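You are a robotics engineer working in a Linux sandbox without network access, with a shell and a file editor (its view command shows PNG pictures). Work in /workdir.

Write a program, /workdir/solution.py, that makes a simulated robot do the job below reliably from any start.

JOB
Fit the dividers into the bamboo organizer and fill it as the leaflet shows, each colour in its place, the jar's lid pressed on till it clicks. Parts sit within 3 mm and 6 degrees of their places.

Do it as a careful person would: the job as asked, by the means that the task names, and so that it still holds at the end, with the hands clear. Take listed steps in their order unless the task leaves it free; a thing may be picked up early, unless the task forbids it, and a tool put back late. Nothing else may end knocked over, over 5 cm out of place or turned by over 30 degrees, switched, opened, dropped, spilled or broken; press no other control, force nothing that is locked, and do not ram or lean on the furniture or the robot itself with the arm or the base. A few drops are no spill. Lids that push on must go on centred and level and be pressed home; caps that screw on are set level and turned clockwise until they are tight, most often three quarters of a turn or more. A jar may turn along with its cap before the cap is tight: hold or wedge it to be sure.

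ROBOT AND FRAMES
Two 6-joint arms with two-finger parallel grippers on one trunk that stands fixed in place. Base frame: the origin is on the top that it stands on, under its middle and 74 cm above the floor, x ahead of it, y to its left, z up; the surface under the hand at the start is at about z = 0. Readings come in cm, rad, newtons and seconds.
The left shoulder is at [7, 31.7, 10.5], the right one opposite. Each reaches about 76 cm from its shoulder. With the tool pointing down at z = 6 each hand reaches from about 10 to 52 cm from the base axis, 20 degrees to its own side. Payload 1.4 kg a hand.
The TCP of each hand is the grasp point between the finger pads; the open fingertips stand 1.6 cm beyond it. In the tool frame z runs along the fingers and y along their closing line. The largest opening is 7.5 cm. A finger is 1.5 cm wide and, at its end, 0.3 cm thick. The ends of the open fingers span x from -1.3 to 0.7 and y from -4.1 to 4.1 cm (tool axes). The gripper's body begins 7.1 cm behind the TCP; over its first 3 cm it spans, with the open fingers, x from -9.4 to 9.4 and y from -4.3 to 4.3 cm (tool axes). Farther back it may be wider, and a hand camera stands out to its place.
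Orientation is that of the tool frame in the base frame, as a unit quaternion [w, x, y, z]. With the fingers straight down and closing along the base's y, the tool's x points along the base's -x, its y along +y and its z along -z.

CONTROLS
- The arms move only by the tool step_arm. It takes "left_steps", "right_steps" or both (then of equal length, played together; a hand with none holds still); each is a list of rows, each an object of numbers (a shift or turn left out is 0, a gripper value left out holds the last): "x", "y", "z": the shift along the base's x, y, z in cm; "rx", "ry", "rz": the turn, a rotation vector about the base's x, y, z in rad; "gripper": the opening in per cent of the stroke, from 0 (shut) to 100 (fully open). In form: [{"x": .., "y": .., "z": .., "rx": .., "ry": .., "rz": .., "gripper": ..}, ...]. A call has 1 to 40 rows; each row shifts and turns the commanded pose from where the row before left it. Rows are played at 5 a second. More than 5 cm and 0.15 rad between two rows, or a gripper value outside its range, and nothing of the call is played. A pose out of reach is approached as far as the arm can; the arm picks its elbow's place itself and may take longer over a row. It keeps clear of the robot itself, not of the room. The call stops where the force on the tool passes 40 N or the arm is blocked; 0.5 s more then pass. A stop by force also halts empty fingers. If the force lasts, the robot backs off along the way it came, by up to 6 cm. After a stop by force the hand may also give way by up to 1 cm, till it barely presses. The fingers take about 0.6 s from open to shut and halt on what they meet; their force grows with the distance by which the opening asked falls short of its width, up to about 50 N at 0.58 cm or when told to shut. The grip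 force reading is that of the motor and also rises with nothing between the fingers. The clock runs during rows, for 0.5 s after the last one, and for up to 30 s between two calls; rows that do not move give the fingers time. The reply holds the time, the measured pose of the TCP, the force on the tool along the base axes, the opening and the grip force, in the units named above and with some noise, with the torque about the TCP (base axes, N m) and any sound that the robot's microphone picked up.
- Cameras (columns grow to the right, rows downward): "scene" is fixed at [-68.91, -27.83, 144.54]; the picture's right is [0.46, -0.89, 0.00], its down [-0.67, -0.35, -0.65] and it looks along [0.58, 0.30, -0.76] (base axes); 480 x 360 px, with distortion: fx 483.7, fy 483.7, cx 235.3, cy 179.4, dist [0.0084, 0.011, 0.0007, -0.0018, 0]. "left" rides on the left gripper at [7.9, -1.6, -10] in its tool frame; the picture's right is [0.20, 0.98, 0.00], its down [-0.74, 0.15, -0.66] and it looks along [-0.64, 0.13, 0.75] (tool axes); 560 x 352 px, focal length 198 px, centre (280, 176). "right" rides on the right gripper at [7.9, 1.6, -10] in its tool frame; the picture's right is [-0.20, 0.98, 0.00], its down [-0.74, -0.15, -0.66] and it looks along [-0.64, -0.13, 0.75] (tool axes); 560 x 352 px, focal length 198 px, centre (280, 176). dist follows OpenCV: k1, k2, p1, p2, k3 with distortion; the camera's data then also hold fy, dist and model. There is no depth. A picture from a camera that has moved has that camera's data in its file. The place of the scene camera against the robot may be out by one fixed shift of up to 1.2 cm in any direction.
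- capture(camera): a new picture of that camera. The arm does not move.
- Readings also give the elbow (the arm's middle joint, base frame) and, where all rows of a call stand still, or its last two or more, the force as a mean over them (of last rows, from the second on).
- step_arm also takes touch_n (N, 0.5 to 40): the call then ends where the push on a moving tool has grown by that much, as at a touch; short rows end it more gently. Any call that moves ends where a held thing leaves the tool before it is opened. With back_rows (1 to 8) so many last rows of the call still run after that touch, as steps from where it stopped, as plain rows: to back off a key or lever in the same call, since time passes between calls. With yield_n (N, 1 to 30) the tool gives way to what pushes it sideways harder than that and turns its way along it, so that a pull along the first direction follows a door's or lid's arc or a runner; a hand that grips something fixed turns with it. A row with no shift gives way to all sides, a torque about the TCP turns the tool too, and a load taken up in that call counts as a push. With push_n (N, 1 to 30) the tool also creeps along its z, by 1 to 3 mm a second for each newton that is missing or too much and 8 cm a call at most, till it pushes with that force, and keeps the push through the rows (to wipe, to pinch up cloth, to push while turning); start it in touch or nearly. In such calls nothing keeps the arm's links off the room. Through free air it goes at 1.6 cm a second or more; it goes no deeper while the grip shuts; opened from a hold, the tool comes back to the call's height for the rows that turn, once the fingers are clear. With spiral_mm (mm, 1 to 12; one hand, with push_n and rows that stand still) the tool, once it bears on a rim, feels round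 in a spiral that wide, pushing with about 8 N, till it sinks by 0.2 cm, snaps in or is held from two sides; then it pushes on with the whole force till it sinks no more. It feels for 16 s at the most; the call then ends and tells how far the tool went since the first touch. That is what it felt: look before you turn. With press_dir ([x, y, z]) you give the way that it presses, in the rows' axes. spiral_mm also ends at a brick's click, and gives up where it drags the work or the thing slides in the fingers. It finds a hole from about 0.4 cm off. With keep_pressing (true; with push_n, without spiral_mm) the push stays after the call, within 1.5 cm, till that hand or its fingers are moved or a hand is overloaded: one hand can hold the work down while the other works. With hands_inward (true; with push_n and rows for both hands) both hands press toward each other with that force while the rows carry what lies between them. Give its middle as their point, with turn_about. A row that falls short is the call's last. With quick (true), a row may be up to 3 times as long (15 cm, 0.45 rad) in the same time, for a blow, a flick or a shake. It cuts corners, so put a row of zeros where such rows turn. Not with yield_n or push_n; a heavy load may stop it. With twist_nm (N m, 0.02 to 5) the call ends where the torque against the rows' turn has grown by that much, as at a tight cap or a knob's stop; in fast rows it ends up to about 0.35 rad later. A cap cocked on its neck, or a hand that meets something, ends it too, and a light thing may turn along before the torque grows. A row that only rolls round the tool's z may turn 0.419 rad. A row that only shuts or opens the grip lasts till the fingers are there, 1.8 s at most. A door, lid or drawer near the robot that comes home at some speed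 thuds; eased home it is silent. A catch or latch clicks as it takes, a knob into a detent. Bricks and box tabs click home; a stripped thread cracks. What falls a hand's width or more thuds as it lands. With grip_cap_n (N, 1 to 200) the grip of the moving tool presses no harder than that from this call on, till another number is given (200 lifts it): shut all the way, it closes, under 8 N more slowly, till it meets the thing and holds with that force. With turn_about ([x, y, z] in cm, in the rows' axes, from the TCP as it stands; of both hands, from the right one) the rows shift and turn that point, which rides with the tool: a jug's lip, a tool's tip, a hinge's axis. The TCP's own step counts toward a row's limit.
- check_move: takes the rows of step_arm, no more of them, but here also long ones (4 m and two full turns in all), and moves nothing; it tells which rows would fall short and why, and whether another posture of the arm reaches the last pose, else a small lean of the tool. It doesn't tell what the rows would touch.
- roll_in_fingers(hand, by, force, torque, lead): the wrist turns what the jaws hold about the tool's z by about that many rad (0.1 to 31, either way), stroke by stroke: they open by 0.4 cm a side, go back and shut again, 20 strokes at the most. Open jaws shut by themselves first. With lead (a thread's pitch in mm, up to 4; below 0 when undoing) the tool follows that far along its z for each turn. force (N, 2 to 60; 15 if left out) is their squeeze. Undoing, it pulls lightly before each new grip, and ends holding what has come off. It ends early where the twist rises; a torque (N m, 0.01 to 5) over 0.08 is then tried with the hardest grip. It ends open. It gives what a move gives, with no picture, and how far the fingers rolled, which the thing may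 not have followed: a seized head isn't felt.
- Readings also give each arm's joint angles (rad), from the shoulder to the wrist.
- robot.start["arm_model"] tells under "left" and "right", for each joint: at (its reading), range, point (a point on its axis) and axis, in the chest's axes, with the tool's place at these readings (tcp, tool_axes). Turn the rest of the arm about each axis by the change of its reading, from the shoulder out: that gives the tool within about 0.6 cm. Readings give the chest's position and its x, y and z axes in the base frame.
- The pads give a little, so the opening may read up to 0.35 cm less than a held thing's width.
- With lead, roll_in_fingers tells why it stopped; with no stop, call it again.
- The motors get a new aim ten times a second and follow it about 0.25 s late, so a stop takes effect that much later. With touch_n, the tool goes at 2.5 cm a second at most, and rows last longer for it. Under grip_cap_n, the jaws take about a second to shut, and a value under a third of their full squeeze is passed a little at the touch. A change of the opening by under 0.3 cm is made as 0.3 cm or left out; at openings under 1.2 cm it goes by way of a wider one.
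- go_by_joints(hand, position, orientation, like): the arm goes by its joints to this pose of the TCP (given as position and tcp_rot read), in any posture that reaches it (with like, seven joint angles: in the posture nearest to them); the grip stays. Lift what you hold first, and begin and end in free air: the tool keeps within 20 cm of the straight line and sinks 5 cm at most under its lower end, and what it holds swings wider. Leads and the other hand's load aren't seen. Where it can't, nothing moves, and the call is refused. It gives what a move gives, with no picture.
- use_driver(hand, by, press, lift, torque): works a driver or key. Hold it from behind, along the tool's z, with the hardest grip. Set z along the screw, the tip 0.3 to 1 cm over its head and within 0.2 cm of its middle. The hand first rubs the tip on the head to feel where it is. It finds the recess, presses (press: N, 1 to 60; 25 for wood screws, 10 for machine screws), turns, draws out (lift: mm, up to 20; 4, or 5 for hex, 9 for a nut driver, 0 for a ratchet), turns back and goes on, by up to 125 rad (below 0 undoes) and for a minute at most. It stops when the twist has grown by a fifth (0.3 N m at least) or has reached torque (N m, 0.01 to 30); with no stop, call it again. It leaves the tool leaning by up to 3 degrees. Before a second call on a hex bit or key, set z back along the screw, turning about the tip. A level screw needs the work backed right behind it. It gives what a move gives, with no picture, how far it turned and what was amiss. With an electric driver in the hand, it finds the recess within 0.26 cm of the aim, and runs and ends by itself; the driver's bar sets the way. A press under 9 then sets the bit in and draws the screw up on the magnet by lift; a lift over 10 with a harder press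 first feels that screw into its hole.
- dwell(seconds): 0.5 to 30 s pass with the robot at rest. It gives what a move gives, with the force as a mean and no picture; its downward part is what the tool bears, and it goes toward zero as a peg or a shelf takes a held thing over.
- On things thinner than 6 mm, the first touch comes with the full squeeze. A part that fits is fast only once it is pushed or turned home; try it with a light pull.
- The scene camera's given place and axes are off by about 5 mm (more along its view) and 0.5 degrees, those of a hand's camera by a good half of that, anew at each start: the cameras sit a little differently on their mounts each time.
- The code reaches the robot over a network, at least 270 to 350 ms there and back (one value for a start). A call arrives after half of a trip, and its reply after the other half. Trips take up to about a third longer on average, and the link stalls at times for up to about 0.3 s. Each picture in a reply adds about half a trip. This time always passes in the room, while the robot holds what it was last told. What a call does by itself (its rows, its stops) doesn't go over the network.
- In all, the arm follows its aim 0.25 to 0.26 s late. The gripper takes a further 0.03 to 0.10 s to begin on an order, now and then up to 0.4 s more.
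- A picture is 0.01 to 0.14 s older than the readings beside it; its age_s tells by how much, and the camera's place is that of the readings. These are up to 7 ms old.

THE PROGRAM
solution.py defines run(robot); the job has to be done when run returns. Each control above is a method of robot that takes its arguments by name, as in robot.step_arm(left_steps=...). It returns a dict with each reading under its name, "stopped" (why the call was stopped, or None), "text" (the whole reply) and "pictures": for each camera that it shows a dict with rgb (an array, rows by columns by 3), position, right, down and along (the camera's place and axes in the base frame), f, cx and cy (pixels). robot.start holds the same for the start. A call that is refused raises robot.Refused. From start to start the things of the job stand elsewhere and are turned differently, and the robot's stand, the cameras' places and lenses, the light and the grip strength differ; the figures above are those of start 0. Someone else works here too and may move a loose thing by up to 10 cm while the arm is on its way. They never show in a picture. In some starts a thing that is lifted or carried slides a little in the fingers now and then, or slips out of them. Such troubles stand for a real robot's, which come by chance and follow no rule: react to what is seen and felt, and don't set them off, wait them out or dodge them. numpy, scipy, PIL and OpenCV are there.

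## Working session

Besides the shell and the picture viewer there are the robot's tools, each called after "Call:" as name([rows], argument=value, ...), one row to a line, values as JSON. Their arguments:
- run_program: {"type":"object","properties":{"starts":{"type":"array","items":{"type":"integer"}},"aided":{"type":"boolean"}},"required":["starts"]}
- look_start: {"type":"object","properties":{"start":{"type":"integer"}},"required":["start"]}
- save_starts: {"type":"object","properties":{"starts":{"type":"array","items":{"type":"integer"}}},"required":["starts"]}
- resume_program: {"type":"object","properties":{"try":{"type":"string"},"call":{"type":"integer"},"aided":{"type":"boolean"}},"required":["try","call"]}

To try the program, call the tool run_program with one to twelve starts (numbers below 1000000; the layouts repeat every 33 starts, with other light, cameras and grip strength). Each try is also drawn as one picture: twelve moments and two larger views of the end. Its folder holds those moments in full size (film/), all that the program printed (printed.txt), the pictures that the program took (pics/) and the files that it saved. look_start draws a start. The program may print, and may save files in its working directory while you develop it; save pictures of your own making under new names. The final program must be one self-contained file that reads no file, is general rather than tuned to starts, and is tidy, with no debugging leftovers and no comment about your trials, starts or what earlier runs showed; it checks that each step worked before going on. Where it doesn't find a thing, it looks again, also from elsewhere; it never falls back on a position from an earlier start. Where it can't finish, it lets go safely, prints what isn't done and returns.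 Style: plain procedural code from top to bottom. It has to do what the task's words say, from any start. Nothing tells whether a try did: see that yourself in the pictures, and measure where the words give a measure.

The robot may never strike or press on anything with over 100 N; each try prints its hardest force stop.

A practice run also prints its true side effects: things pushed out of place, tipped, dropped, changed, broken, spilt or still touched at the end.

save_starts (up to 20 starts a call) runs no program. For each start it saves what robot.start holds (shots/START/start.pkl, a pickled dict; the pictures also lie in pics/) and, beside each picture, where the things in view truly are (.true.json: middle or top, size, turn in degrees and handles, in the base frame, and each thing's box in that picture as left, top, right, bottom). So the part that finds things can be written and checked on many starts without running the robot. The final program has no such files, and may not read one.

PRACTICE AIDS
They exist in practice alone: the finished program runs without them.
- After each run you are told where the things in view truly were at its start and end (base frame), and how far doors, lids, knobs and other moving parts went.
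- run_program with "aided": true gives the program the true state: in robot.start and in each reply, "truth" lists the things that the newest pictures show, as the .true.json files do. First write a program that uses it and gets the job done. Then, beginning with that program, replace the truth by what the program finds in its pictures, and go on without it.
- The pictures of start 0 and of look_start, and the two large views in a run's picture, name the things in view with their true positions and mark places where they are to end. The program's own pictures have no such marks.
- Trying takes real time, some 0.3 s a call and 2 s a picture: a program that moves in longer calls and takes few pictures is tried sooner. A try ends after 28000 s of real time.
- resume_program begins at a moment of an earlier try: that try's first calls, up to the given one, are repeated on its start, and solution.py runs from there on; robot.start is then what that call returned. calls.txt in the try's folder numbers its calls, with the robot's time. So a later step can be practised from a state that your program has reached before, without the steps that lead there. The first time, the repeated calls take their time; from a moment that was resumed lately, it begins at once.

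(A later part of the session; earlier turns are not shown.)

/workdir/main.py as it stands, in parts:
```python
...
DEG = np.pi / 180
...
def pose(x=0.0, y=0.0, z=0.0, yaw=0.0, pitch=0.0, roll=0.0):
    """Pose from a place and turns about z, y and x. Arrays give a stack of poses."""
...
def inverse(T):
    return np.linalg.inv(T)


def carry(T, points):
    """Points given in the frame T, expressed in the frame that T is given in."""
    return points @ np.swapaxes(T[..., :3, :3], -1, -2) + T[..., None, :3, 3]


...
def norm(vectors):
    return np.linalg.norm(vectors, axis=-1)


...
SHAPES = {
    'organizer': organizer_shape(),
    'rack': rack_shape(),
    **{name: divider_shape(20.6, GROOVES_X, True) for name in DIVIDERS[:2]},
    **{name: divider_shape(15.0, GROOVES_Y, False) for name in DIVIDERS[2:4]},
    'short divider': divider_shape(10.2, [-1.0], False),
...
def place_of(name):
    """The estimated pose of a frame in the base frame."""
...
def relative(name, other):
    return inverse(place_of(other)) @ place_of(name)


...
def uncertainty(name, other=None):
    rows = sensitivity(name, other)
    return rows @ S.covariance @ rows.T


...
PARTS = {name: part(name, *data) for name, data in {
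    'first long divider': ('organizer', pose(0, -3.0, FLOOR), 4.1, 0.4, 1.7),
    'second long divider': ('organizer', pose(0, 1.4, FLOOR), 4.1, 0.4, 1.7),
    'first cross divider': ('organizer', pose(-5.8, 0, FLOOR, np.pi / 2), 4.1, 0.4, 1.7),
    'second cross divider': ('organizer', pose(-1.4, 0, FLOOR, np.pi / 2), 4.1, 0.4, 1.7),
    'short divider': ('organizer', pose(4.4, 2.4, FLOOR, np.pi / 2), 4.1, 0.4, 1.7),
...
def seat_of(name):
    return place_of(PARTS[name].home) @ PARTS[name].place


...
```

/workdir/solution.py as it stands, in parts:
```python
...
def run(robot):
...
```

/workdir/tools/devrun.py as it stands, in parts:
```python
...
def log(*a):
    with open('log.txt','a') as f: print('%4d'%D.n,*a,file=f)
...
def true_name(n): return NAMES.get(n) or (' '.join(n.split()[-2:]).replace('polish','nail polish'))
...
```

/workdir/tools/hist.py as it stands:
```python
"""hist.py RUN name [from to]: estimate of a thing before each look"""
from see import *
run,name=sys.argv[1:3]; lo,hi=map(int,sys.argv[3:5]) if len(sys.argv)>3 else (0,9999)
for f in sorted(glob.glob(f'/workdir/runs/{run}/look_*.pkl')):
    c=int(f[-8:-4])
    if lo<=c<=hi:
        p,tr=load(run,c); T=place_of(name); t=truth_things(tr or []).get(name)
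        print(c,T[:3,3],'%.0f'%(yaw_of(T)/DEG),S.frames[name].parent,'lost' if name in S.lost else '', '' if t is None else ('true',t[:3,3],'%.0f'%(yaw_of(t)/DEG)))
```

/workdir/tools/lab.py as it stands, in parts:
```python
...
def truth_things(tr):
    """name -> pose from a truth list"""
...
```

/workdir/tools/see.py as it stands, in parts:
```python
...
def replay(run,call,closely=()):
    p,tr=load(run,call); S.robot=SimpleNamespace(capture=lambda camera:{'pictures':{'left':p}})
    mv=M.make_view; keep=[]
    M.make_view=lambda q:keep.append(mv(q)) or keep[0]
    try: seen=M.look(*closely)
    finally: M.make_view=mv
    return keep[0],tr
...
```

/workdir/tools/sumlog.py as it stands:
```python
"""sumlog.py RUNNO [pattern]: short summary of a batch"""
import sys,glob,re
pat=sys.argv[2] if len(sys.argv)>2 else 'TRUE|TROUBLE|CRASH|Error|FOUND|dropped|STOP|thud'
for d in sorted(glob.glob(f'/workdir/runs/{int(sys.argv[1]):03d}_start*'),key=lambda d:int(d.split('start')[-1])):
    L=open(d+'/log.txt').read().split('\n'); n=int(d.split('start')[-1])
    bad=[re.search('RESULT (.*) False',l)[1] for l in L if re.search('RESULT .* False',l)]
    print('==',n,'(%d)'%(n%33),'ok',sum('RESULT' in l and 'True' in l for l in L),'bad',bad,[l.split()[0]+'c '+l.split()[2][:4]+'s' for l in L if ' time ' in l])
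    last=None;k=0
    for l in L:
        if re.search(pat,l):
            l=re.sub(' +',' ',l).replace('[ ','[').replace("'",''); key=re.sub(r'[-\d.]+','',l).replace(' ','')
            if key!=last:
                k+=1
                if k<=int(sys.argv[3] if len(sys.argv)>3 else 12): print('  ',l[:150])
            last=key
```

Call:
run_program(starts=[1,2,5,6,9,11,15,19], aided=true)

```text
start 1: the program ran to its end; ended at 1076 s after 710 calls; force stops 0; side effects: none; picture: runs/018_start1/film.png
truly, at the start (base frame, cm): bamboo organizer middle [42.3, 19.9, 2.3], turned -139.0 degrees; long divider middle [63.4, 33.6, 2.5], turned -142.0 degrees; long divider middle [61.4, 36.3, 2.5], turned -142.0 degrees; cross divider middle [59.3, 39.0, 2.5], turned -142.0 degrees; cross divider middle [57.2, 41.7, 2.5], turned -142.0 degrees; short divider middle [55.1, 44.4, 2.5], turned -142.0 degrees; red nail polish middle [29.0, 26.2, 4.0], turned -131.0 degrees; teal nail polish middle [16.4, 26.1, 4.0], turned -149.0 degrees; yellow nail polish middle [24.4, 15.4, 4.0], turned -133.0 degrees; blue nail polish middle [9.7, 12.8, 4.0], turned -122.0 degrees; lipstick stand middle [30.3, 3.9, 2.7], turned -127.0 degrees; pink lipstick middle [24.2, 24.3, 3.6], turned -144.0 degrees; orange lipstick middle [23.8, 6.8, 3.6], turned -145.0 degrees; purple lipstick middle [20.6, 1.1, 3.6], turned -165.0 degrees; cotton swab jar middle [12.9, -4.2, 3.5], turned -142.0 degrees; jar lid middle [20.4, -7.7, 0.7], turned -127.0 degrees
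truly, at the end (base frame, cm): bamboo organizer middle [40.6, 18.3, 2.3], turned 146.0 degrees; long divider middle [39.8, 17.2, 2.5], turned 146.0 degrees; long divider middle [42.3, 20.8, 2.5], turned 145.0 degrees; cross divider middle [41.8, 17.5, 2.5], turned -124.0 degrees; cross divider middle [45.4, 15.0, 2.5], turned -125.0 degrees; short divider middle [35.5, 18.8, 2.5], turned -124.0 degrees; red nail polish middle [50.5, 17.9, 4.5], turned -136.0 degrees; teal nail polish middle [46.9, 20.4, 4.5], turned -162.0 degrees; yellow nail polish middle [47.6, 14.5, 4.5], turned -133.0 degrees; blue nail polish middle [44.0, 16.9, 4.5], turned -105.0 degrees; lipstick stand middle [39.8, 25.2, 3.2], turned -35.0 degrees; pink lipstick middle [42.5, 23.2, 6.9], turned -144.0 degrees; orange lipstick middle [39.6, 25.1, 6.9], turned -158.0 degrees; purple lipstick middle [36.8, 27.1, 6.9], turned -137.0 degrees; cotton swab jar middle [31.8, 18.7, 4.0], turned -143.0 degrees; jar lid middle [31.8, 18.7, 7.4], turned -129.0 degrees

start 2: the program ran to its end; ended at 4208 s after 2191 calls; force stops 0; side effects: none; picture: runs/018_start2/film.png
truly, at the start (base frame, cm): bamboo organizer middle [49.8, 7.1, 2.3], turned -171.0 degrees; long divider middle [75.2, 5.8, 2.5], turned -157.0 degrees; long divider middle [73.8, 8.9, 2.5], turned -157.0 degrees; cross divider middle [72.5, 12.0, 2.5], turned -157.0 degrees; cross divider middle [71.2, 15.2, 2.5], turned -157.0 degrees; short divider middle [69.9, 18.3, 2.5], turned -157.0 degrees; red nail polish middle [45.0, 22.2, 4.0], turned 173.0 degrees; teal nail polish middle [32.1, 14.7, 4.0], turned 151.0 degrees; yellow nail polish middle [17.9, 16.7, 4.0], turned -179.0 degrees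; blue nail polish middle [9.7, 13.8, 4.0], turned -180.0 degrees; lipstick stand middle [28.6, -5.5, 2.7], turned -170.0 degrees; pink lipstick middle [32.3, 1.1, 3.6], turned -171.0 degrees; orange lipstick middle [41.6, -5.2, 3.6], turned 180.0 degrees; purple lipstick middle [26.2, 0.4, 3.6], turned -175.0 degrees; cotton swab jar middle [15.3, 2.6, 3.5], turned 172.0 degrees; jar lid middle [14.4, -7.9, 0.7], turned -170.0 degrees
truly, at the end (base frame, cm): bamboo organizer middle [47.7, 6.5, 2.3], turned 119.0 degrees; long divider middle [52.8, 8.1, 2.9], turned 119.0 degrees; long divider middle [48.7, 7.2, 2.0], turned 144.0 degrees; cross divider middle [46.3, 7.9, 2.5], turned -110.0 degrees; cross divider middle [49.9, 3.3, 3.0], turned -139.0 degrees; short divider middle [43.2, 12.1, 1.6], turned -147.0 degrees; red nail polish middle [49.8, -2.2, 2.1], turned 129.0 degrees; teal nail polish middle [46.5, 0.4, 3.5], turned 165.0 degrees; yellow nail polish middle [49.4, 3.8, 4.8], turned -151.0 degrees; blue nail polish middle [9.7, 13.8, 4.0], turned -180.0 degrees; lipstick stand middle [28.6, -5.5, 2.7], turned -170.0 degrees; pink lipstick middle [32.3, 1.1, 3.6], turned -171.0 degrees; orange lipstick middle [41.6, -5.2, 3.6], turned 180.0 degrees; purple lipstick middle [26.2, 0.4, 3.6], turned -175.0 degrees; cotton swab jar middle [39.9, 10.7, 4.9], turned 176.0 degrees; jar lid middle [14.4, -7.9, 0.7], turned -170.0 degrees

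start 5: the program ran to its end; ended at 1174 s after 756 calls; force stops 0; side effects: none; picture: runs/018_start5/film.png
truly, at the start (base frame, cm): bamboo organizer middle [49.3, 5.3, 2.3], turned 166.0 degrees; long divider middle [74.0, -1.2, 2.5], turned 156.0 degrees; long divider middle [75.4, 1.9, 2.5], turned 156.0 degrees; cross divider middle [76.8, 5.0, 2.5], turned 156.0 degrees; cross divider middle [78.2, 8.1, 2.5], turned 156.0 degrees; short divider middle [79.6, 11.2, 2.5], turned 156.0 degrees; red nail polish middle [32.2, 9.3, 4.0], turned -175.0 degrees; teal nail polish middle [30.8, 16.2, 4.0], turned 169.0 degrees; yellow nail polish middle [33.5, 24.2, 4.0], turned 159.0 degrees; blue nail polish middle [16.5, 14.9, 4.0], turned -145.0 degrees; lipstick stand middle [28.4, -4.7, 2.7], turned 153.0 degrees; pink lipstick middle [33.6, 3.4, 3.6], turned 148.0 degrees; orange lipstick middle [27.7, 10.1, 3.6], turned 173.0 degrees; purple lipstick middle [21.6, 12.2, 3.6], turned 155.0 degrees; cotton swab jar middle [17.2, 2.8, 3.5], turned 165.0 degrees; jar lid middle [15.1, -7.4, 0.7], turned -171.0 degrees
truly, at the end (base frame, cm): bamboo organizer middle [42.0, 1.4, 2.3], turned 95.0 degrees; long divider middle [40.6, 1.2, 2.5], turned 95.0 degrees; long divider middle [44.9, 1.5, 2.5], turned 95.0 degrees; cross divider middle [42.1, -0.1, 2.5], turned -175.0 degrees; cross divider middle [42.5, -4.5, 2.5], turned -175.0 degrees; short divider middle [39.3, 5.5, 2.5], turned -175.0 degrees; red nail polish middle [47.6, -6.0, 4.5], turned 157.0 degrees; teal nail polish middle [47.7, -2.0, 4.5], turned -152.0 degrees; yellow nail polish middle [43.4, -6.4, 4.5], turned 105.0 degrees; blue nail polish middle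 [43.4, -2.4, 4.5], turned -145.0 degrees; lipstick stand middle [46.6, 6.3, 3.2], turned 95.0 degrees; pink lipstick middle [46.8, 3.0, 6.9], turned 143.0 degrees; orange lipstick middle [46.5, 6.4, 6.9], turned 104.0 degrees; purple lipstick middle [46.3, 9.8, 6.9], turned 156.0 degrees; cotton swab jar middle [37.2, 8.4, 4.0], turned 173.0 degrees; jar lid middle [37.2, 8.4, 7.4], turned -165.0 degrees

start 6: the program ran to its end; ended at 1135 s after 701 calls; force stops 0; side effects: none; picture: runs/018_start6/film.png
truly, at the start (base frame, cm): bamboo organizer middle [43.9, 21.1, 2.3], turned -140.0 degrees; long divider middle [64.7, 35.1, 2.5], turned -146.0 degrees; long divider middle [62.8, 37.9, 2.5], turned -146.0 degrees; cross divider middle [60.9, 40.7, 2.5], turned -146.0 degrees; cross divider middle [59.0, 43.6, 2.5], turned -146.0 degrees; short divider middle [57.1, 46.4, 2.5], turned -146.0 degrees; red nail polish middle [21.9, 30.2, 4.0], turned -173.0 degrees; teal nail polish middle [21.1, 16.8, 4.0], turned -158.0 degrees; yellow nail polish middle [8.5, 14.1, 4.0], turned -100.0 degrees; blue nail polish middle [4.0, 10.0, 4.0], turned -141.0 degrees; lipstick stand middle [27.9, 4.5, 2.7], turned -140.0 degrees; pink lipstick middle [29.9, 14.0, 3.6], turned -135.0 degrees; orange lipstick middle [37.6, 5.1, 3.6], turned -131.0 degrees; purple lipstick middle [25.1, 8.8, 3.6], turned -125.0 degrees; cotton swab jar middle [15.4, -2.3, 3.5], turned -146.0 degrees; jar lid middle [17.7, 7.7, 0.7], turned -128.0 degrees
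truly, at the end (base frame, cm): bamboo organizer middle [41.0, 21.5, 2.3], turned 152.0 degrees; long divider middle [40.4, 20.3, 2.5], turned 152.0 degrees; long divider middle [42.4, 24.2, 2.5], turned 152.0 degrees; cross divider middle [42.3, 20.8, 2.5], turned -118.0 degrees; cross divider middle [46.2, 18.7, 2.5], turned -118.0 degrees; short divider middle [36.1, 21.5, 2.5], turned -118.0 degrees; red nail polish middle [50.3, 22.4, 4.5], turned 172.0 degrees; teal nail polish middle [47.0, 24.3, 4.5], turned -151.0 degrees; yellow nail polish middle [48.2, 18.5, 4.5], turned -73.0 degrees; blue nail polish middle [44.7, 20.5, 4.5], turned -59.0 degrees; lipstick stand middle [39.4, 28.2, 3.2], turned 152.0 degrees; pink lipstick middle [42.3, 26.8, 6.9], turned -137.0 degrees; orange lipstick middle [39.3, 28.3, 6.9], turned -92.0 degrees; purple lipstick middle [36.3, 29.9, 6.9], turned -140.0 degrees; cotton swab jar middle [32.4, 21.2, 4.0], turned -130.0 degrees; jar lid middle [32.4, 21.2, 7.4], turned -127.0 degrees

start 9: the program ran to its end; ended at 1452 s after 907 calls; force stops 0; side effects: none; picture: runs/018_start9/film.png
truly, at the start (base frame, cm): bamboo organizer middle [39.3, 23.9, 2.3], turned -139.0 degrees; long divider middle [61.1, 37.4, 2.5], turned -114.0 degrees; long divider middle [58.0, 38.8, 2.5], turned -114.0 degrees; cross divider middle [54.9, 40.2, 2.5], turned -114.0 degrees; cross divider middle [51.8, 41.6, 2.5], turned -114.0 degrees; short divider middle [48.7, 43.0, 2.5], turned -114.0 degrees; red nail polish middle [23.7, 29.4, 4.0], turned -125.0 degrees; teal nail polish middle [17.9, 18.0, 4.0], turned -123.0 degrees; yellow nail polish middle [6.2, 15.4, 4.0], turned -135.0 degrees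; blue nail polish middle [16.4, 10.1, 4.0], turned -118.0 degrees; lipstick stand middle [29.9, 4.8, 2.7], turned -154.0 degrees; pink lipstick middle [23.0, 13.2, 3.6], turned -125.0 degrees; orange lipstick middle [24.6, 8.7, 3.6], turned -133.0 degrees; purple lipstick middle [13.8, 15.1, 3.6], turned -152.0 degrees; cotton swab jar middle [15.5, -2.6, 3.5], turned -158.0 degrees; jar lid middle [35.2, -10.9, 0.7], turned -101.0 degrees
truly, at the end (base frame, cm): bamboo organizer middle [37.4, 25.9, 2.3], turned 157.0 degrees; long divider middle [36.8, 24.7, 2.5], turned 157.0 degrees; long divider middle [38.5, 28.7, 2.5], turned 157.0 degrees; cross divider middle [38.6, 25.4, 2.5], turned -113.0 degrees; cross divider middle [42.7, 23.6, 2.5], turned -113.0 degrees; short divider middle [32.3, 25.5, 2.5], turned -112.0 degrees; red nail polish middle [47.1, 27.6, 4.5], turned -136.0 degrees; teal nail polish middle [42.5, 29.3, 4.5], turned -118.0 degrees; yellow nail polish middle [45.4, 23.4, 4.5], turned -106.0 degrees; blue nail polish middle [40.7, 25.4, 4.5], turned -83.0 degrees; lipstick stand middle [35.2, 32.5, 3.2], turned 157.0 degrees; pink lipstick middle [38.2, 31.2, 6.9], turned -112.0 degrees; orange lipstick middle [35.2, 32.4, 6.9], turned -107.0 degrees; purple lipstick middle [32.1, 33.8, 6.9], turned -146.0 degrees; cotton swab jar middle [26.5, 1.3, 2.5], turned -150.0 degrees; jar lid middle [25.8, 2.1, 5.6], turned -147.0 degrees

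start 11: the program ran to its end; ended at 1133 s after 702 calls; force stops 0; side effects: none; picture: runs/018_start11/film.png
truly, at the start (base frame, cm): bamboo organizer middle [40.4, 22.6, 2.3], turned -150.0 degrees; long divider middle [54.3, 42.1, 2.5], turned -162.0 degrees; long divider middle [53.2, 45.4, 2.5], turned -162.0 degrees; cross divider middle [52.1, 48.6, 2.5], turned -162.0 degrees; cross divider middle [51.1, 51.8, 2.5], turned -162.0 degrees; short divider middle [50.0, 55.0, 2.5], turned -162.0 degrees; red nail polish middle [24.6, 28.6, 4.0], turned -106.0 degrees; teal nail polish middle [12.2, 20.3, 4.0], turned -124.0 degrees; yellow nail polish middle [19.0, 14.3, 4.0], turned -120.0 degrees; blue nail polish middle [9.5, 9.2, 4.0], turned -108.0 degrees; lipstick stand middle [29.9, 2.4, 2.7], turned -142.0 degrees; pink lipstick middle [25.7, 12.9, 3.6], turned -119.0 degrees; orange lipstick middle [22.0, 8.8, 3.6], turned -134.0 degrees; purple lipstick middle [26.8, 6.4, 3.6], turned -139.0 degrees; cotton swab jar middle [14.9, -1.8, 3.5], turned -134.0 degrees; jar lid middle [35.5, -4.4, 0.7], turned -111.0 degrees
truly, at the end (base frame, cm): bamboo organizer middle [38.1, 21.3, 2.3], turned 154.0 degrees; long divider middle [37.5, 20.1, 2.5], turned 154.0 degrees; long divider middle [39.4, 24.1, 2.5], turned 154.0 degrees; cross divider middle [39.4, 20.8, 2.5], turned -115.0 degrees; cross divider middle [43.4, 18.8, 2.5], turned -116.0 degrees; short divider middle [33.1, 21.2, 2.5], turned -116.0 degrees; red nail polish middle [47.8, 22.4, 4.5], turned -99.0 degrees; teal nail polish middle [44.0, 24.4, 4.5], turned -123.0 degrees; yellow nail polish middle [45.7, 18.6, 4.5], turned -107.0 degrees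; blue nail polish middle [41.9, 20.4, 4.5], turned -74.0 degrees; lipstick stand middle [36.2, 27.9, 3.2], turned 154.0 degrees; pink lipstick middle [39.1, 26.4, 6.9], turned -118.0 degrees; orange lipstick middle [36.2, 27.9, 6.9], turned -130.0 degrees; purple lipstick middle [33.0, 29.4, 6.9], turned -110.0 degrees; cotton swab jar middle [29.5, 20.4, 4.0], turned -137.0 degrees; jar lid middle [29.5, 20.4, 7.4], turned -107.0 degrees

start 15: the program ran to its end; ended at 2168 s after 1304 calls; force stops 0; side effects: none; picture: runs/018_start15/film.png
truly, at the start (base frame, cm): bamboo organizer middle [37.9, 27.6, 2.3], turned -141.0 degrees; long divider middle [64.4, 41.6, 2.5], turned -102.0 degrees; long divider middle [61.0, 42.3, 2.5], turned -102.0 degrees; cross divider middle [57.7, 43.0, 2.5], turned -102.0 degrees; cross divider middle [54.4, 43.7, 2.5], turned -102.0 degrees; short divider middle [51.1, 44.4, 2.5], turned -102.0 degrees; red nail polish middle [25.0, 17.1, 4.0], turned -126.0 degrees; teal nail polish middle [18.4, 28.0, 4.0], turned -170.0 degrees; yellow nail polish middle [12.6, 15.3, 4.0], turned -152.0 degrees; blue nail polish middle [19.0, 10.7, 4.0], turned -122.0 degrees; lipstick stand middle [32.6, 3.1, 2.7], turned -137.0 degrees; pink lipstick middle [21.7, 21.0, 3.6], turned -129.0 degrees; orange lipstick middle [27.8, 5.5, 3.6], turned -132.0 degrees; purple lipstick middle [18.8, 1.7, 3.6], turned -121.0 degrees; cotton swab jar middle [12.3, -2.6, 3.5], turned -128.0 degrees; jar lid middle [22.0, -4.4, 0.7], turned -140.0 degrees
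truly, at the end (base frame, cm): bamboo organizer middle [37.3, 24.9, 2.3], turned 164.0 degrees; long divider middle [35.1, 24.1, 3.0], turned 149.0 degrees; long divider middle [38.1, 27.8, 2.5], turned 164.0 degrees; cross divider middle [38.7, 24.6, 4.5], turned -106.0 degrees; cross divider middle [42.9, 23.3, 3.4], turned -106.0 degrees; short divider middle [35.0, 22.9, 4.1], turned -117.0 degrees; red nail polish middle [46.6, 27.8, 4.5], turned -112.0 degrees; teal nail polish middle [41.8, 28.8, 4.5], turned -168.0 degrees; yellow nail polish middle [45.1, 23.6, 4.5], turned -142.0 degrees; blue nail polish middle [41.3, 24.7, 4.5], turned -78.0 degrees; lipstick stand middle [34.3, 31.1, 3.2], turned 164.0 degrees; pink lipstick middle [37.5, 30.2, 6.9], turned -120.0 degrees; orange lipstick middle [34.2, 31.2, 6.9], turned -66.0 degrees; purple lipstick middle [31.0, 32.0, 6.9], turned -61.0 degrees; cotton swab jar middle [29.1, 22.6, 4.0], turned -118.0 degrees; jar lid middle [29.1, 22.6, 7.4], turned -135.0 degrees

start 19: the program ran to its end; ended at 573 s after 346 calls; force stops 1, the hardest at 40 N; side effects: organizer case is still touched; picture: runs/018_start19/film.png
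truly, at the start (base frame, cm): bamboo organizer middle [50.2, 1.0, 2.3], turned -178.0 degrees; long divider middle [75.5, 4.2, 2.5], turned 151.0 degrees; long divider middle [77.1, 7.2, 2.5], turned 151.0 degrees; cross divider middle [78.8, 10.2, 2.5], turned 151.0 degrees; cross divider middle [80.4, 13.2, 2.5], turned 151.0 degrees; short divider middle [82.1, 16.2, 2.5], turned 151.0 degrees; red nail polish middle [40.9, 18.6, 4.0], turned 143.0 degrees; teal nail polish middle [27.6, 12.7, 4.0], turned -155.0 degrees; blue nail polish middle [10.7, 10.6, 4.0], turned 180.0 degrees; lipstick stand middle [31.9, -2.6, 2.7], turned -179.0 degrees; pink lipstick middle [35.8, 12.3, 3.6], turned 167.0 degrees; orange lipstick middle [30.3, 3.2, 3.6], turned -159.0 degrees; purple lipstick middle [20.3, 14.0, 3.6], turned -156.0 degrees; cotton swab jar middle [17.5, 2.2, 3.5], turned 180.0 degrees; jar lid middle [26.4, -9.4, 0.7], turned 167.0 degrees; leaflet middle [54.3, -22.5, 13.3], turned -171.0 degrees
truly, at the end (base frame, cm): bamboo organizer middle [51.4, 1.1, 2.3], turned 179.0 degrees; long divider middle [51.4, -0.2, 2.5], turned 179.0 degrees; long divider middle [51.3, 4.1, 2.5], turned 179.0 degrees; cross divider middle [63.2, 19.1, 2.5], turned 168.0 degrees; cross divider middle [64.0, 22.6, 2.5], turned 168.0 degrees; short divider middle [64.7, 25.8, 2.5], turned 168.0 degrees; red nail polish middle [59.8, 5.8, 4.5], turned 148.0 degrees; teal nail polish middle [55.3, 6.3, 4.5], turned -169.0 degrees; yellow nail polish middle [29.8, 20.1, 4.0], turned 172.0 degrees; blue nail polish middle [10.7, 10.6, 4.0], turned 180.0 degrees; lipstick stand middle [31.9, -2.6, 2.7], turned -179.0 degrees; pink lipstick middle [35.8, 12.3,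 3.6], turned 167.0 degrees; orange lipstick middle [30.3, 3.2, 3.6], turned -159.0 degrees; purple lipstick middle [20.3, 14.0, 3.6], turned -156.0 degrees; cotton swab jar middle [17.5, 2.2, 3.5], turned 180.0 degrees; divider rack middle [63.2, 19.2, 0.9], turned 168.0 degrees
```

```bash
cd /workdir/tools; python3 sumlog.py 18 'TRUE|TROUBLE|CRASH|Error|FOUND|dropped|STOP|thud' 11
```

```text
== 1 (1) ok 15 bad [] ['710c 1109s']
    36 TRUE moved bamboo organizer [42.3 19.9 2.3] -> [40.8 18.4 2.3] tilt 0
    235 TROUBLE short divider the short divider does not go in at [put_in]
    237 TRUE inhand short divider [0.7 0.72 0.39] tilt 11 (11) op 0.33
    492 TRUE inhand stand [0.46 0.43 -0.46] tilt 2 (2) op 3.55
== 2 (2) ok 0 bad ['first long divider', 'second long divider', 'first cross divider', 'second cross divider', 'short divider', 'red polish', 'teal polish', 'yellow polish', 'blue polish', 'stand', 'pink lipstick', 'orange lipstick', 'purple lipstick', 'jar', 'lid'] ['2191c 4193s']
    44 TRUE moved bamboo organizer [49.8 7.1 2.3] -> [47.2 7.1 2.3] tilt 0
    132 TROUBLE first long divider the first long divider does not go in at [put_in]
    134 TRUE inhand first long divider [-0.56 1.64 0.07] tilt 12 (10) op 0.31
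    160 TROUBLE first long divider the first long divider does not go in at [put_in]
    162 TRUE inhand first long divider [-0.53 1.63 0.14] tilt 12 (10) op 0.31
    192 TROUBLE first long divider the first long divider does not go in at [put_in]
    194 TRUE inhand first long divider [-0.6 1.81 0.09] tilt 13 (11) op 0.31
    196 TROUBLE first long divider the first long divider or its place has moved at [put_in, line_up]
    257 TROUBLE first long divider the first long divider does not go in at [put_in]
    380 TROUBLE second long divider the second long divider does not go in at [put_in]
    382 TRUE inhand second long divider [-0.43 1.61 0. ] tilt 12 (10) op 0.34
== 5 (5) ok 14 bad ['blue polish'] ['756c 1213s']
    36 TRUE moved bamboo organizer [49.3 5.3 2.3] -> [43.9 0.4 2.3] tilt 0
    291 TRUE inhand red polish [-0.51 -0.53 0.14] tilt 5 (5) op 1.68
    313 TRUE inhand teal polish [-0.3 -0.45 0.07] tilt 9 (8) op 1.68
    446 TRUE inhand blue polish [0.01 -0.82 -0.37] tilt 1 (-8) op 1.68
    468 STOP stopped in row 4 (left hand): the held thing left the tool; the commanded pose is now the measured one
    468 TROUBLE blue polish the arm stopped: stopped in row 4 (left hand): the held thing left the tool; the commanded pose is now the measured one at [c
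    471 TROUBLE blue polish there is no free way at [pick_up, grasp, close_on, travel, way_to]
    560 TRUE moved bamboo organizer [44.1 0.8 2.3] -> [43.3 1.1 2.3] tilt 0
    560 TRUE moved blue nail polish [45.2 -3. 4.5] -> [44.5 -2.7 4.5] tilt 0
    560 TRUE inhand pink lipstick [-0.89 -0.24 0.14] tilt 6 (5) op 1.9
    568 TRUE moved bamboo organizer [43.3 1.1 2.3] -> [42.5 1.3 2.3] tilt 0
== 6 (6) ok 15 bad [] ['701c 1192s']
    27 TRUE moved bamboo organizer [43.9 21.1 2.3] -> [48.4 16.1 2.3] tilt 0
    27 TROUBLE arrange the organizer is not where it was at [arrange, drag, close_on]
    31 FOUND organizer [43.8 20.99 0. ] -> [48.29 16.01 0. ]
    44 TRUE moved bamboo organizer [48.4 16.1 2.3] -> [41.1 21.6 2.3] tilt 0
    249 TROUBLE short divider the short divider does not go in at [put_in]
    251 TRUE inhand short divider [-0. -0.37 -0.13] tilt 12 (11) op 0.34
    307 TRUE inhand red polish [0.53 0.08 -0.26] tilt 8 (8) op 1.67
    418 TRUE inhand blue polish [0.55 0.02 -0.39] tilt 6 (6) op 1.67
== 9 (9) ok 14 bad ['jar'] ['907c 1389s']
    35 TRUE moved bamboo organizer [39.3 23.9 2.3] -> [37.2 26. 2.3] tilt 0
    621 STOP stopped in row 13 (left hand): the held thing left the tool; the commanded pose is now the measured one
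    621 TROUBLE jar the arm stopped: stopped in row 13 (left hand): the held thing left the tool; the commanded pose is now the measured one at [put_in, 
    622 dropped jar [25.65 12.61 11.51] None
    624 TRUE moved cotton swab jar [15.5 -2.8 5.5] -> [26.5 1.3 2.5] tilt 90
    656 FOUND jar [15.8 -1.91 -0. ] -> [27.14 3.36 -0. ]
    659 TROUBLE jar the jar is not where it was at [pick_up, grasp, close_on]
    766 FOUND jar [26.04 4.5 -0. ] -> [27.14 3.34 -0. ]
    769 TROUBLE jar the jar is not where it was at [pick_up, grasp, close_on]
    836 FOUND lid [0.05 -0.11 6.2 ] -> [18.73 10.1 0. ]
    866 TRUE inhand lid [-0.37 -0.93 0.02] tilt 180 (180) op 5.12
== 11 (11) ok 15 bad [] ['702c 1185s']
    27 TRUE moved bamboo organizer [40.4 22.6 2.3] -> [45.4 23.8 2.3] tilt 0
    27 FOUND purple lipstick [26.69 6.4 -0. ] -> [22.96 4.25 -0. ]
    31 FOUND stand [29.86 2.37 0. ] -> [24.97 0.9 0. ]
    31 FOUND yellow polish [18.95 14.34 0. ] -> [13.86 12.94 -0. ]
    44 TRUE moved bamboo organizer [45.4 23.8 2.3] -> [41.5 20. 2.3] tilt 0
    44 FOUND yellow polish [13.84 12.98 -0. ] -> [18.83 14.03 -0. ]
    61 TRUE moved bamboo organizer [41.5 20. 2.3] -> [38. 21.2 2.3] tilt 0
    340 FOUND orange lipstick [20.71 11.63 -0. ] -> [22.2 8.71 -0. ]
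    369 FOUND purple lipstick [21.74 4.52 0. ] -> [27.34 5.74 -0. ]
    450 TRUE inhand blue polish [0.32 -0.51 -0.34] tilt 5 (5) op 1.66
== 15 (15) ok 10 bad ['second long divider', 'first cross divider', 'second cross divider', 'short divider', 'teal polish'] ['1304c 2111s']
    158 TROUBLE second long divider the second long divider does not go in at [put_in]
    160 TRUE inhand second long divider [0.64 -0.12 -0.05] tilt 12 (10) op 0.32
    181 TROUBLE second long divider the second long divider does not go in at [put_in]
    183 TRUE inhand second long divider [0.04 -0.14 0.3 ] tilt 12 (11) op 0.32
    185 TROUBLE second long divider the second long divider or its place has moved at [put_in, line_up]
    187 TRUE inhand second long divider [0.05 -0.12 0.31] tilt 14 (14) op 0.32
    189 TROUBLE second long divider the second long divider or its place has moved at [put_in, line_up]
    191 TRUE inhand second long divider [0.08 -0.15 0.29] tilt 14 (14) op 0.32
    193 TROUBLE second long divider the second long divider or its place has moved at [put_in, line_up]
    195 TRUE inhand second long divider [0.09 -0.1 0.32] tilt 14 (14) op 0.32
    197 TROUBLE second long divider the second long divider or its place has moved at [put_in, line_up]
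== 19 (19) ok 3 bad ['first cross divider', 'second cross divider', 'short divider', 'teal polish'] ['346c 606.s']
    127 TROUBLE first cross divider there is no grip for the first cross divider at [pick_up, choose_grip]
    143 TROUBLE second cross divider there is no grip for the second cross divider at [pick_up, choose_grip]
    159 TROUBLE short divider there is no grip for the short divider at [pick_up, choose_grip]
    213 TRUE inhand red polish [-0.21 0.37 0.02] tilt 6 (5) op 1.64
    275 TROUBLE teal polish the teal polish is not where it was at [centre, grasp, close_on]
    327 TRUE inhand teal polish [-0.3 0.46 -0.36] tilt 0 (-4) op 1.68
    341 TROUBLE teal polish a pose is out of reach at [centre, touch_down, settle, reading_for]
    343 TRUE inhand teal polish [-0.16 0.35 -0.44] tilt 0 (-8) op 1.64
    343 TROUBLE teal polish the teal polish cannot be put in as it is held at [put_in, choose_turn]
    345 TRUE inhand teal polish [-0.14 0.34 -0.44] tilt 0 (-9) op 1.64
    346 STOP stopped in row 1 (left hand): the force on the tool passed its limit at 40 N (the readings are from after the stop); the commanded pose is n
```

```bash
cd /workdir/runs; head -42 018_start2/log.txt | grep -v weak | cut -c1-130; echo; head -30 018_start19/log.txt | grep -vE "weak|lower|start " | cut -c1-130;  cd ../tools; export OMP_NUM_THREADS=1; python3 hist.py 018_start2 organizer 18 46
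```

```text
  18 flip [327.35 348.7 ]
  22 flip [690.25 505.3 ]
  30 missing []
  30 SNAP survey
  30 way organizer 274.06383942201876 r50 az-29 h37 -> r47 az-30 h-26
  30 handle organizer [23.   23.    0.87] [ 0.29 -7.7   3.85] tilt 16
  40 closed organizer 0.99 32.4
  44 TRUE moved bamboo organizer [49.8  7.1  2.3] -> [47.2  7.1  2.3] tilt 0
  44 way organizer 9.124737098335501 r47 az-30 h-24 -> r46 az-30 h-30
  44 handle organizer [3.   3.   0.86] [0.29 7.7  3.85] tilt 16
  56 closed organizer 0.99 30.7
  60 TRUE moved bamboo organizer [47.2  7.1  2.3] -> [45.9  7.6  2.3] tilt 0
  60 way organizer 0.0 r46 az-31 h-29 -> r46 az-31 h-29
  60 way rack 452.3529628098463 r69 az-16 h39 -> r58 az-9 h4
  60 handle rack [19.   19.   12.38] [-1.45 -5.2   4.18] tilt 50
  70 closed rack 3.19 8.5
  74 way rack 17.659051693586488 r58 az-9 h5 -> r57 az-9 h5
  74 handle rack [3.   3.   2.77] [ 0.49 -1.7   4.15] tilt 36
  87 closed rack 3.16 8.4
  91 way rack 0.0 r57 az-9 h4 -> r57 az-9 h4
  91 SNAP arranged
  91 grip first long divider cost 1.4 [ 0.46 -0.    3.77] tilt 32
  91 grip first long divider cost 1.4 [ 0.46 -0.    3.77] tilt 32
 107 closed first long divider 0.31 33.1
 119 over first long divider [-0.16  0.01  4.91 -0.27  2.91  0.03] None
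 120 start first long divider [-0.04  0.04  4.48  0.15  3.1   0.37] [0.  0.1 2.2]
 121 start first long divider [-0.06 -0.05  4.23  0.02  3.31  0.23] [ 0.4 -1.   1.4]
 122 start first long divider [ 0.25 -0.01  3.64  0.02  1.66  0.01] [0.6 0.2 0.5]
 123 start first long divider [ 0.23  0.01  3.29 -0.13  0.88 -0.01] [-1.1  0.2  2.4]
 124 lower first long divider [2.74 2.93 0.  ] [ 0.  -0.1  2.8]
 125 lower first long divider [2.19 2.44 0.  ] [ 0.9 -1.6  2.6]
 126 lower first long divider [1.64 2.   0.  ] [ 0.4 -1.8  3.2]
 127 lower first long divider [1.1  1.75 0.  ] [-1.6  0.  11. ]
 128 lower first long divider [1.25 1.74 1.  ] [-3.3  1.3  5.6]
 129 lower first long divider [1.24 1.8  2.  ] [ 0.6 -0.5  6.4]
 130 lower first long divider [1.3 1.8 3. ] [0.2 1.3 6.3]
 131 lower first long divider [1.3 1.8 4. ] [ 0.2 -0.5  7.9]
 132 TROUBLE first long divider the first long divider does not go in at ['put_in']
 134 TRUE inhand first long divider [-0.56  1.64  0.07] tilt 12 (10) op 0.31
 146 over first long divider [-0.02  0.03  4.81  0.08  2.84 -0.01] None
 147 start first long divider [-0.26  0.1   4.53 -0.19  3.5  -0.26] [-0.8 -0.7  0.9]
 148 start first long divider [-0.22  0.    4.31 -0.44  3.78 -0.22] [0.6 0.4 2.8]

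  18 flip [278.28 299.62]
  22 flip [387.8  505.59]
  32 missing ['lid']
  32 SNAP survey
  32 way organizer 0.0 r54 az-33 h33 -> r54 az-33 h33
  32 way rack 449.06611598893 r76 az-16 h-14 -> r59 az-11 h-3
  32 handle rack [29.   29.    6.52] [ 6.64 -1.7   4.19] tilt 56
  43 closed rack 3.2 8.3
  47 way rack 7.933499769913378 r59 az-11 h-3 -> r58 az-11 h-3
  47 SNAP arranged
  47 grip first long divider cost 1.7 [ 0.46 -0.    3.77] tilt 32
  47 grip first long divider cost 1.7 [ 0.46 -0.    3.77] tilt 32
  58 closed first long divider 0.35 31.8
  72 over first long divider [-0.09 -0.    4.9  -0.04  2.94 -0.01] None
  87 SITS first long divider [ 0.07 -0.    0.07  0.88  0.1   0.15] 
  87 RESULT first long divider True
  87 SNAP first_long_divider
  87 grip second long divider cost 1.8 [ 0.46 -0.    3.77] tilt 32
18 [0. 0. 0.] 0 None  ('true', array([49.8,  7.1,  0. ]), '-171')
20 [49.52  5.89  0.  ] -172 None  ('true', array([49.8,  7.1,  0. ]), '-171')
22 [49.52  5.91  0.  ] -172 None  ('true', array([49.8,  7.1,  0. ]), '-171')
24 [49.5   5.92  0.  ] -172 None  ('true', array([49.8,  7.1,  0. ]), '-171')
26 [49.5   5.92  0.  ] -172 None  ('true', array([49.8,  7.1,  0. ]), '-171')
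28 [49.5   5.92  0.  ] -172 None  ('true', array([49.8,  7.1,  0. ]), '-171')
30 [49.51  5.91  0.  ] -172 None  ('true', array([49.8,  7.1,  0. ]), '-171')
33 [49.51  5.91  0.  ] -172 None  ('true', array([49.8,  7.1,  0. ]), '-171')
35 [49.51  5.91  0.  ] -172 None  ('true', array([49.8,  7.1,  0. ]), '-171')
37 [49.51  5.91  0.  ] -172 None  ('true', array([49.8,  7.1,  0. ]), '-171')
39 [49.51  5.91  0.  ] -172 None  ('true', array([49.8,  7.1,  0. ]), '-171')
44 [46.89  6.03  0.  ] 125 None  ('true', array([47.2,  7.1,  0. ]), '126')
```

```bash
cd /workdir/tools; export OMP_NUM_THREADS=1 OPENBLAS_NUM_THREADS=1; ls ../runs/018_start2/look_01[01234]* | sed 's/.*_//' | tr '\n' ' '; python3 see.py 018_start2 109 117 134 raw=1 n=2 k=2 crop=120,0,440,190 closely=organizer
```

```text
0100.pkl 0102.pkl 0109.pkl 0111.pkl 0113.pkl 0116.pkl 0134.pkl 0136.pkl 0139.pkl 0142.pkl 109 seen ['first long divider', 'rack'] lost set()Traceback (most recent call last):
  File "/workdir/tools/see.py", line 16, in <module>
    v,tr=replay(sys.argv[1],c,o['closely'].split(',') if 'closely' in o else ()); k=float(o.get('k',1)); k=int(k); crop=eval(o.get('crop','(0,0,560,280)'))
         ~~~~~~^^^^^^^^^^^^^^^^^^^^^^^^^^^^^^^^^^^^^^^^^^^^^^^^^^^^^^^^^^^^^^^^^
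  File "/workdir/tools/see.py", line 7, in replay
    p,tr=load(run,call); S.robot=SimpleNamespace(capture=lambda camera:{'pictures':{'left':p}})
         ~~~~^^^^^^^^^^
  File "/workdir/tools/see.py", line 5, in load
    d,p,tr=pickle.load(open(f'/workdir/runs/{run}/look_{call:04d}.pkl','rb')); d.pop('calls'); d.pop('looks'); vars(S).update(d); return p,tr
                       ~~~~^^^^^^^^^^^^^^^^^^^^^^^^^^^^^^^^^^^^^^^^^^^^^^^^^
FileNotFoundError: [Errno 2] No such file or directory: '/workdir/runs/018_start2/look_0117.pkl'
```

View /workdir/v/a.png

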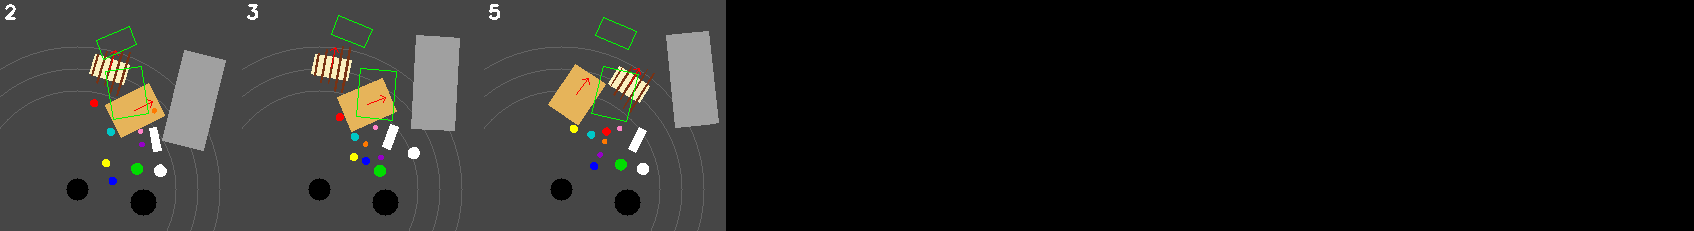

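```bash
cd /workdir/tools; export OMP_NUM_THREADS=1 OPENBLAS_NUM_THREADS=1; python3 see.py 018_start2 109 116 134 raw=1 n=2 k=2 crop=120,0,440,190 closely=organizer
```

```text
109 seen ['first long divider', 'rack'] lost set()
116 seen ['first long divider', 'orange lipstick', 'organizer', 'rack'] lost set()
134 seen ['first long divider', 'orange lipstick', 'rack'] lost set()
```

View /workdir/v/a.png

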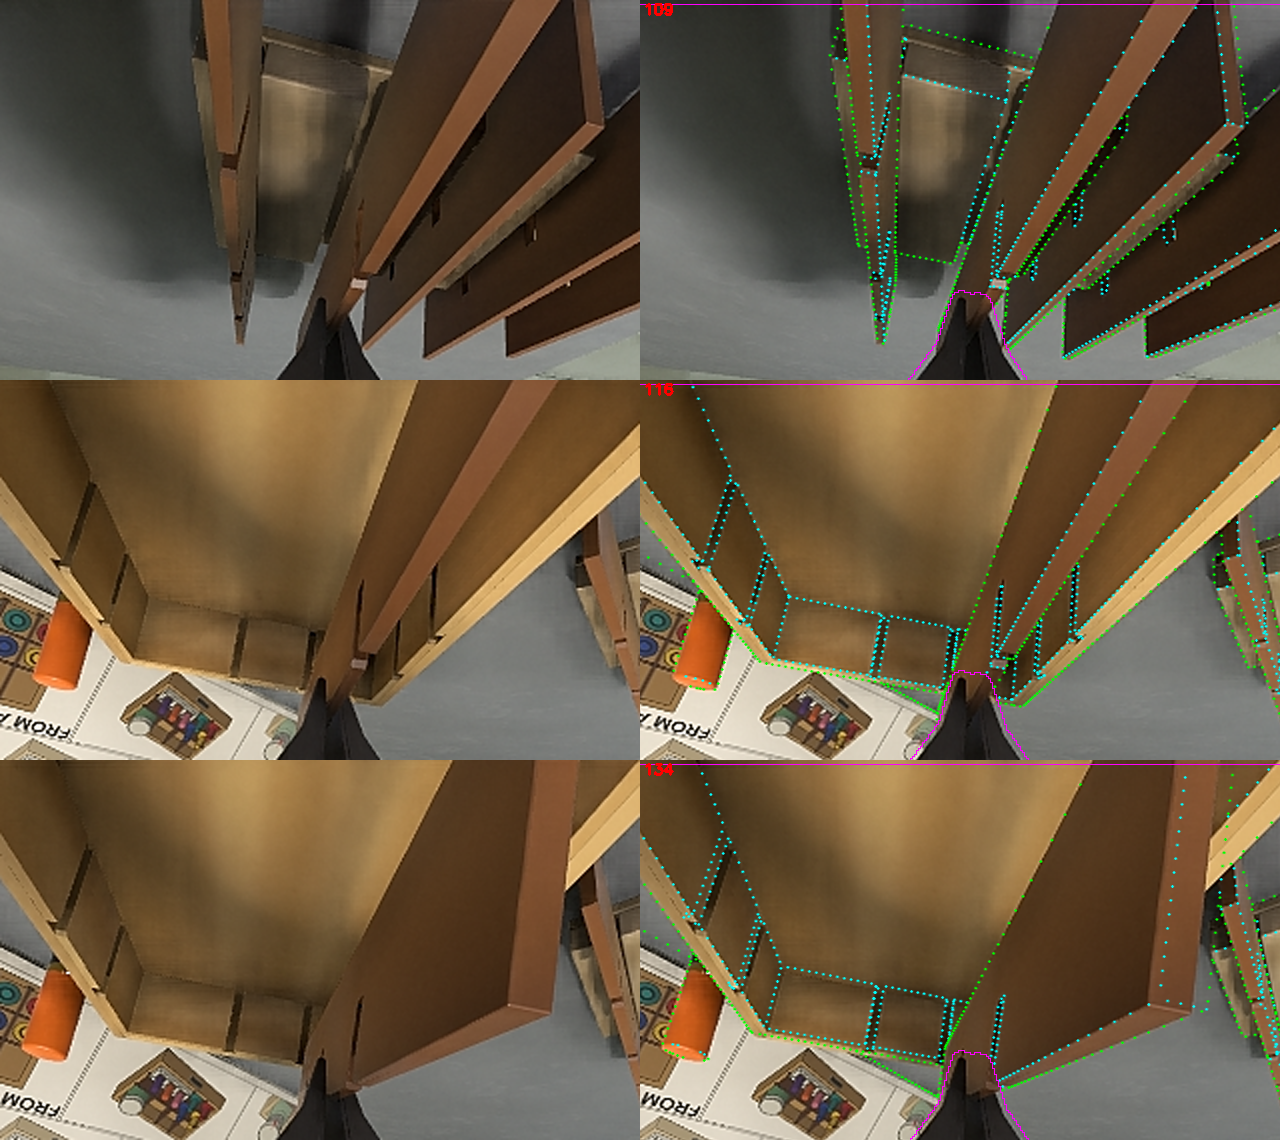

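```bash
cd /workdir/tools; export OMP_NUM_THREADS=1 OPENBLAS_NUM_THREADS=1; cat > over.py <<'E'
"""over.py RUNNO: true minus estimated offset of the held part against its seat at the last look before going in"""
from see import *
import re
from devrun import true_name
M.TRACE=lambda *a:None
pat=sys.argv[2] if len(sys.argv)>2 else 'divider'
for d in sorted(glob.glob(f'/workdir/runs/{int(sys.argv[1]):03d}_start*')):
    L=open(d+'/log.txt').read().split('\n'); run=d.split('/')[-1]; looks=sorted(int(f[-8:-4]) for f in glob.glob(d+'/look_*')); done=set()
    for i,l in enumerate(L):
        m=re.match(r' *(\d+) over (.*?) \[',l)
        if not m or not re.search(pat,m[2]) or m[2] in done: continue
        n=m[2]; done.add(n); c=max(k for k in looks if k<=int(m[1])); v,tr=replay(run,c,[PARTS[n].home])
        nxt=next(x for x in L[i:] if re.search('TROUBLE|SITS',x)); T=truth_things(tr)
        cen=(place_of(n)@pose(z=SHAPES[n].half[2]))[:3,3]; ts=[t for t in tr if t['name']==true_name(n)]
        if not ts or 'organizer' not in T: continue
        t=min(ts,key=lambda t:norm(t['centre']-cen)); seat=inverse(place_of('organizer'))@seat_of(n)
        e=carry(inverse(T['organizer']@seat),np.array(t['centre']))[0]-carry(inverse(seat_of(n)),cen)[0]
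        H=relative('hand',n); sd=np.sqrt(np.diag(uncertainty(n,PARTS[n].home)))
        print(run[9:],c,n[:9],e,'tilt %d/%.1f'%(t['tilt'],np.arccos(place_of(n)[2,2])/DEG),'grip %.1f t%.0f'%(H[0,3],np.arccos(-H[2,2])/DEG),'sd',np.r_[sd[:3],sd[4:]/DEG],'FAIL' if 'TROUBLE' in nxt or 'LOST' in nxt else '')
        if 'TROUBLE' in nxt and run[9:] in('2','15'): break
E
python3 over.py 18
```

```text
1 65 first lon [0.13 0.   0.04] tilt 3/3.2 grip 1.5 t25 sd [0.08 0.02 0.06 0.66 0.17] 
1 100 second lo [ 0.05 -0.04 -0.04] tilt 3/3.1 grip 4.6 t23 sd [0.05 0.03 0.11 0.56 0.16] 
1 133 first cro [-0.04  0.04 -0.  ] tilt 4/4.4 grip -0.2 t24 sd [0.06 0.01 0.07 0.49 0.15] 
1 170 second cr [0.12 0.08 0.04] tilt 4/4.8 grip -0.2 t24 sd [0.06 0.01 0.07 0.47 0.14] 
1 219 short div [ 0.08  0.09 -0.03] tilt 6/6.3 grip 1.4 t16 sd [0.08 0.02 0.09 0.88 0.19] FAIL
11 85 first lon [-0.07 -0.04  0.06] tilt 3/3.4 grip 0.4 t15 sd [0.09 0.02 0.08 0.83 0.16] 
11 120 second lo [-0.03  0.05 -0.05] tilt 2/3.0 grip 0.3 t23 sd [0.09 0.02 0.07 0.71 0.17] 
11 157 first cro [ 0.11 -0.01 -0.08] tilt 3/4.4 grip -0.3 t23 sd [0.06 0.02 0.07 0.51 0.15] 
11 200 second cr [ 0.15 -0.04 -0.01] tilt 3/4.2 grip -0.3 t23 sd [0.06 0.02 0.07 0.52 0.15] 
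11 238 short div [ 0.1  -0.07  0.04] tilt 6/6.5 grip 1.5 t24 sd [0.13 0.02 0.11 1.43 0.23] 
15 105 first lon [-0.    0.03 -0.04] tilt 3/3.6 grip 0.5 t23 sd [0.09 0.02 0.07 0.65 0.18] 
15 144 second lo [ 0.28 -0.03 -0.11] tilt 2/3.7 grip 0.6 t30 sd [0.06 0.02 0.04 0.47 0.15] FAIL
19 69 first lon [-0.03 -0.12 -0.07] tilt 3/3.1 grip 0.4 t32 sd [0.05 0.02 0.04 0.36 0.15] 
19 110 second lo [0.06 0.03 0.04] tilt 3/3.3 grip 0.4 t32 sd [0.05 0.02 0.04 0.35 0.14] 
2 116 first lon [ 0.2   0.   -0.12] tilt 3/3.3 grip 0.3 t32 sd [0.08 0.02 0.05 0.46 0.15] FAIL
5 76 first lon [ 0.1   0.07 -0.18] tilt 1/3.0 grip 0.6 t30 sd [0.08 0.02 0.06 0.58 0.17] 
5 118 second lo [ 0.19 -0.05  0.02] tilt 3/3.4 grip 0.5 t32 sd [0.07 0.02 0.05 0.45 0.16] 
5 163 first cro [ 0.13 -0.04  0.19] tilt 5/4.3 grip -0.6 t32 sd [0.06 0.01 0.06 0.42 0.13] 
5 205 second cr [-0.06  0.02  0.07] tilt 4/4.1 grip -0.6 t32 sd [0.05 0.01 0.05 0.4  0.13] 
5 246 short div [0.09 0.   0.03] tilt 6/6.0 grip 1.6 t32 sd [0.13 0.02 0.1  1.48 0.22] 
6 95 first lon [-0.17 -0.01 -0.07] tilt 3/3.2 grip 0.4 t32 sd [0.07 0.02 0.05 0.49 0.15] 
6 131 second lo [ 0.03 -0.02  0.06] tilt 3/3.0 grip 0.4 t32 sd [0.07 0.02 0.05 0.49 0.15] 
6 167 first cro [ 0.12 -0.08  0.02] tilt 3/4.3 grip -0.9 t32 sd [0.06 0.01 0.05 0.4  0.14] 
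6 202 second cr [0.11 0.01 0.01] tilt 4/4.4 grip -0.8 t32 sd [0.05 0.01 0.05 0.35 0.13] 
6 238 short div [0.1  0.04 0.05] tilt 5/6.6 grip 1.4 t23 sd [0.07 0.02 0.08 0.73 0.19] FAIL
9 69 first lon [-0.27 -0.03  0.04] tilt 3/2.9 grip 0.3 t24 sd [0.1  0.02 0.08 0.81 0.16] 
9 106 second lo [ 0.13 -0.07 -0.16] tilt 2/3.4 grip 4.1 t23 sd [0.05 0.02 0.1  0.53 0.15] 
9 141 first cro [0.08 0.03 0.02] tilt 4/4.4 grip -0.3 t15 sd [0.07 0.02 0.08 0.65 0.15] 
9 179 second cr [ 0.13 -0.   -0.02] tilt 3/4.3 grip -0.4 t23 sd [0.07 0.01 0.07 0.55 0.14] 
9 215 short div [ 0.14  0.02 -0.03] tilt 6/6.5 grip 1.3 t16 sd [0.07 0.02 0.09 0.81 0.19] 
```

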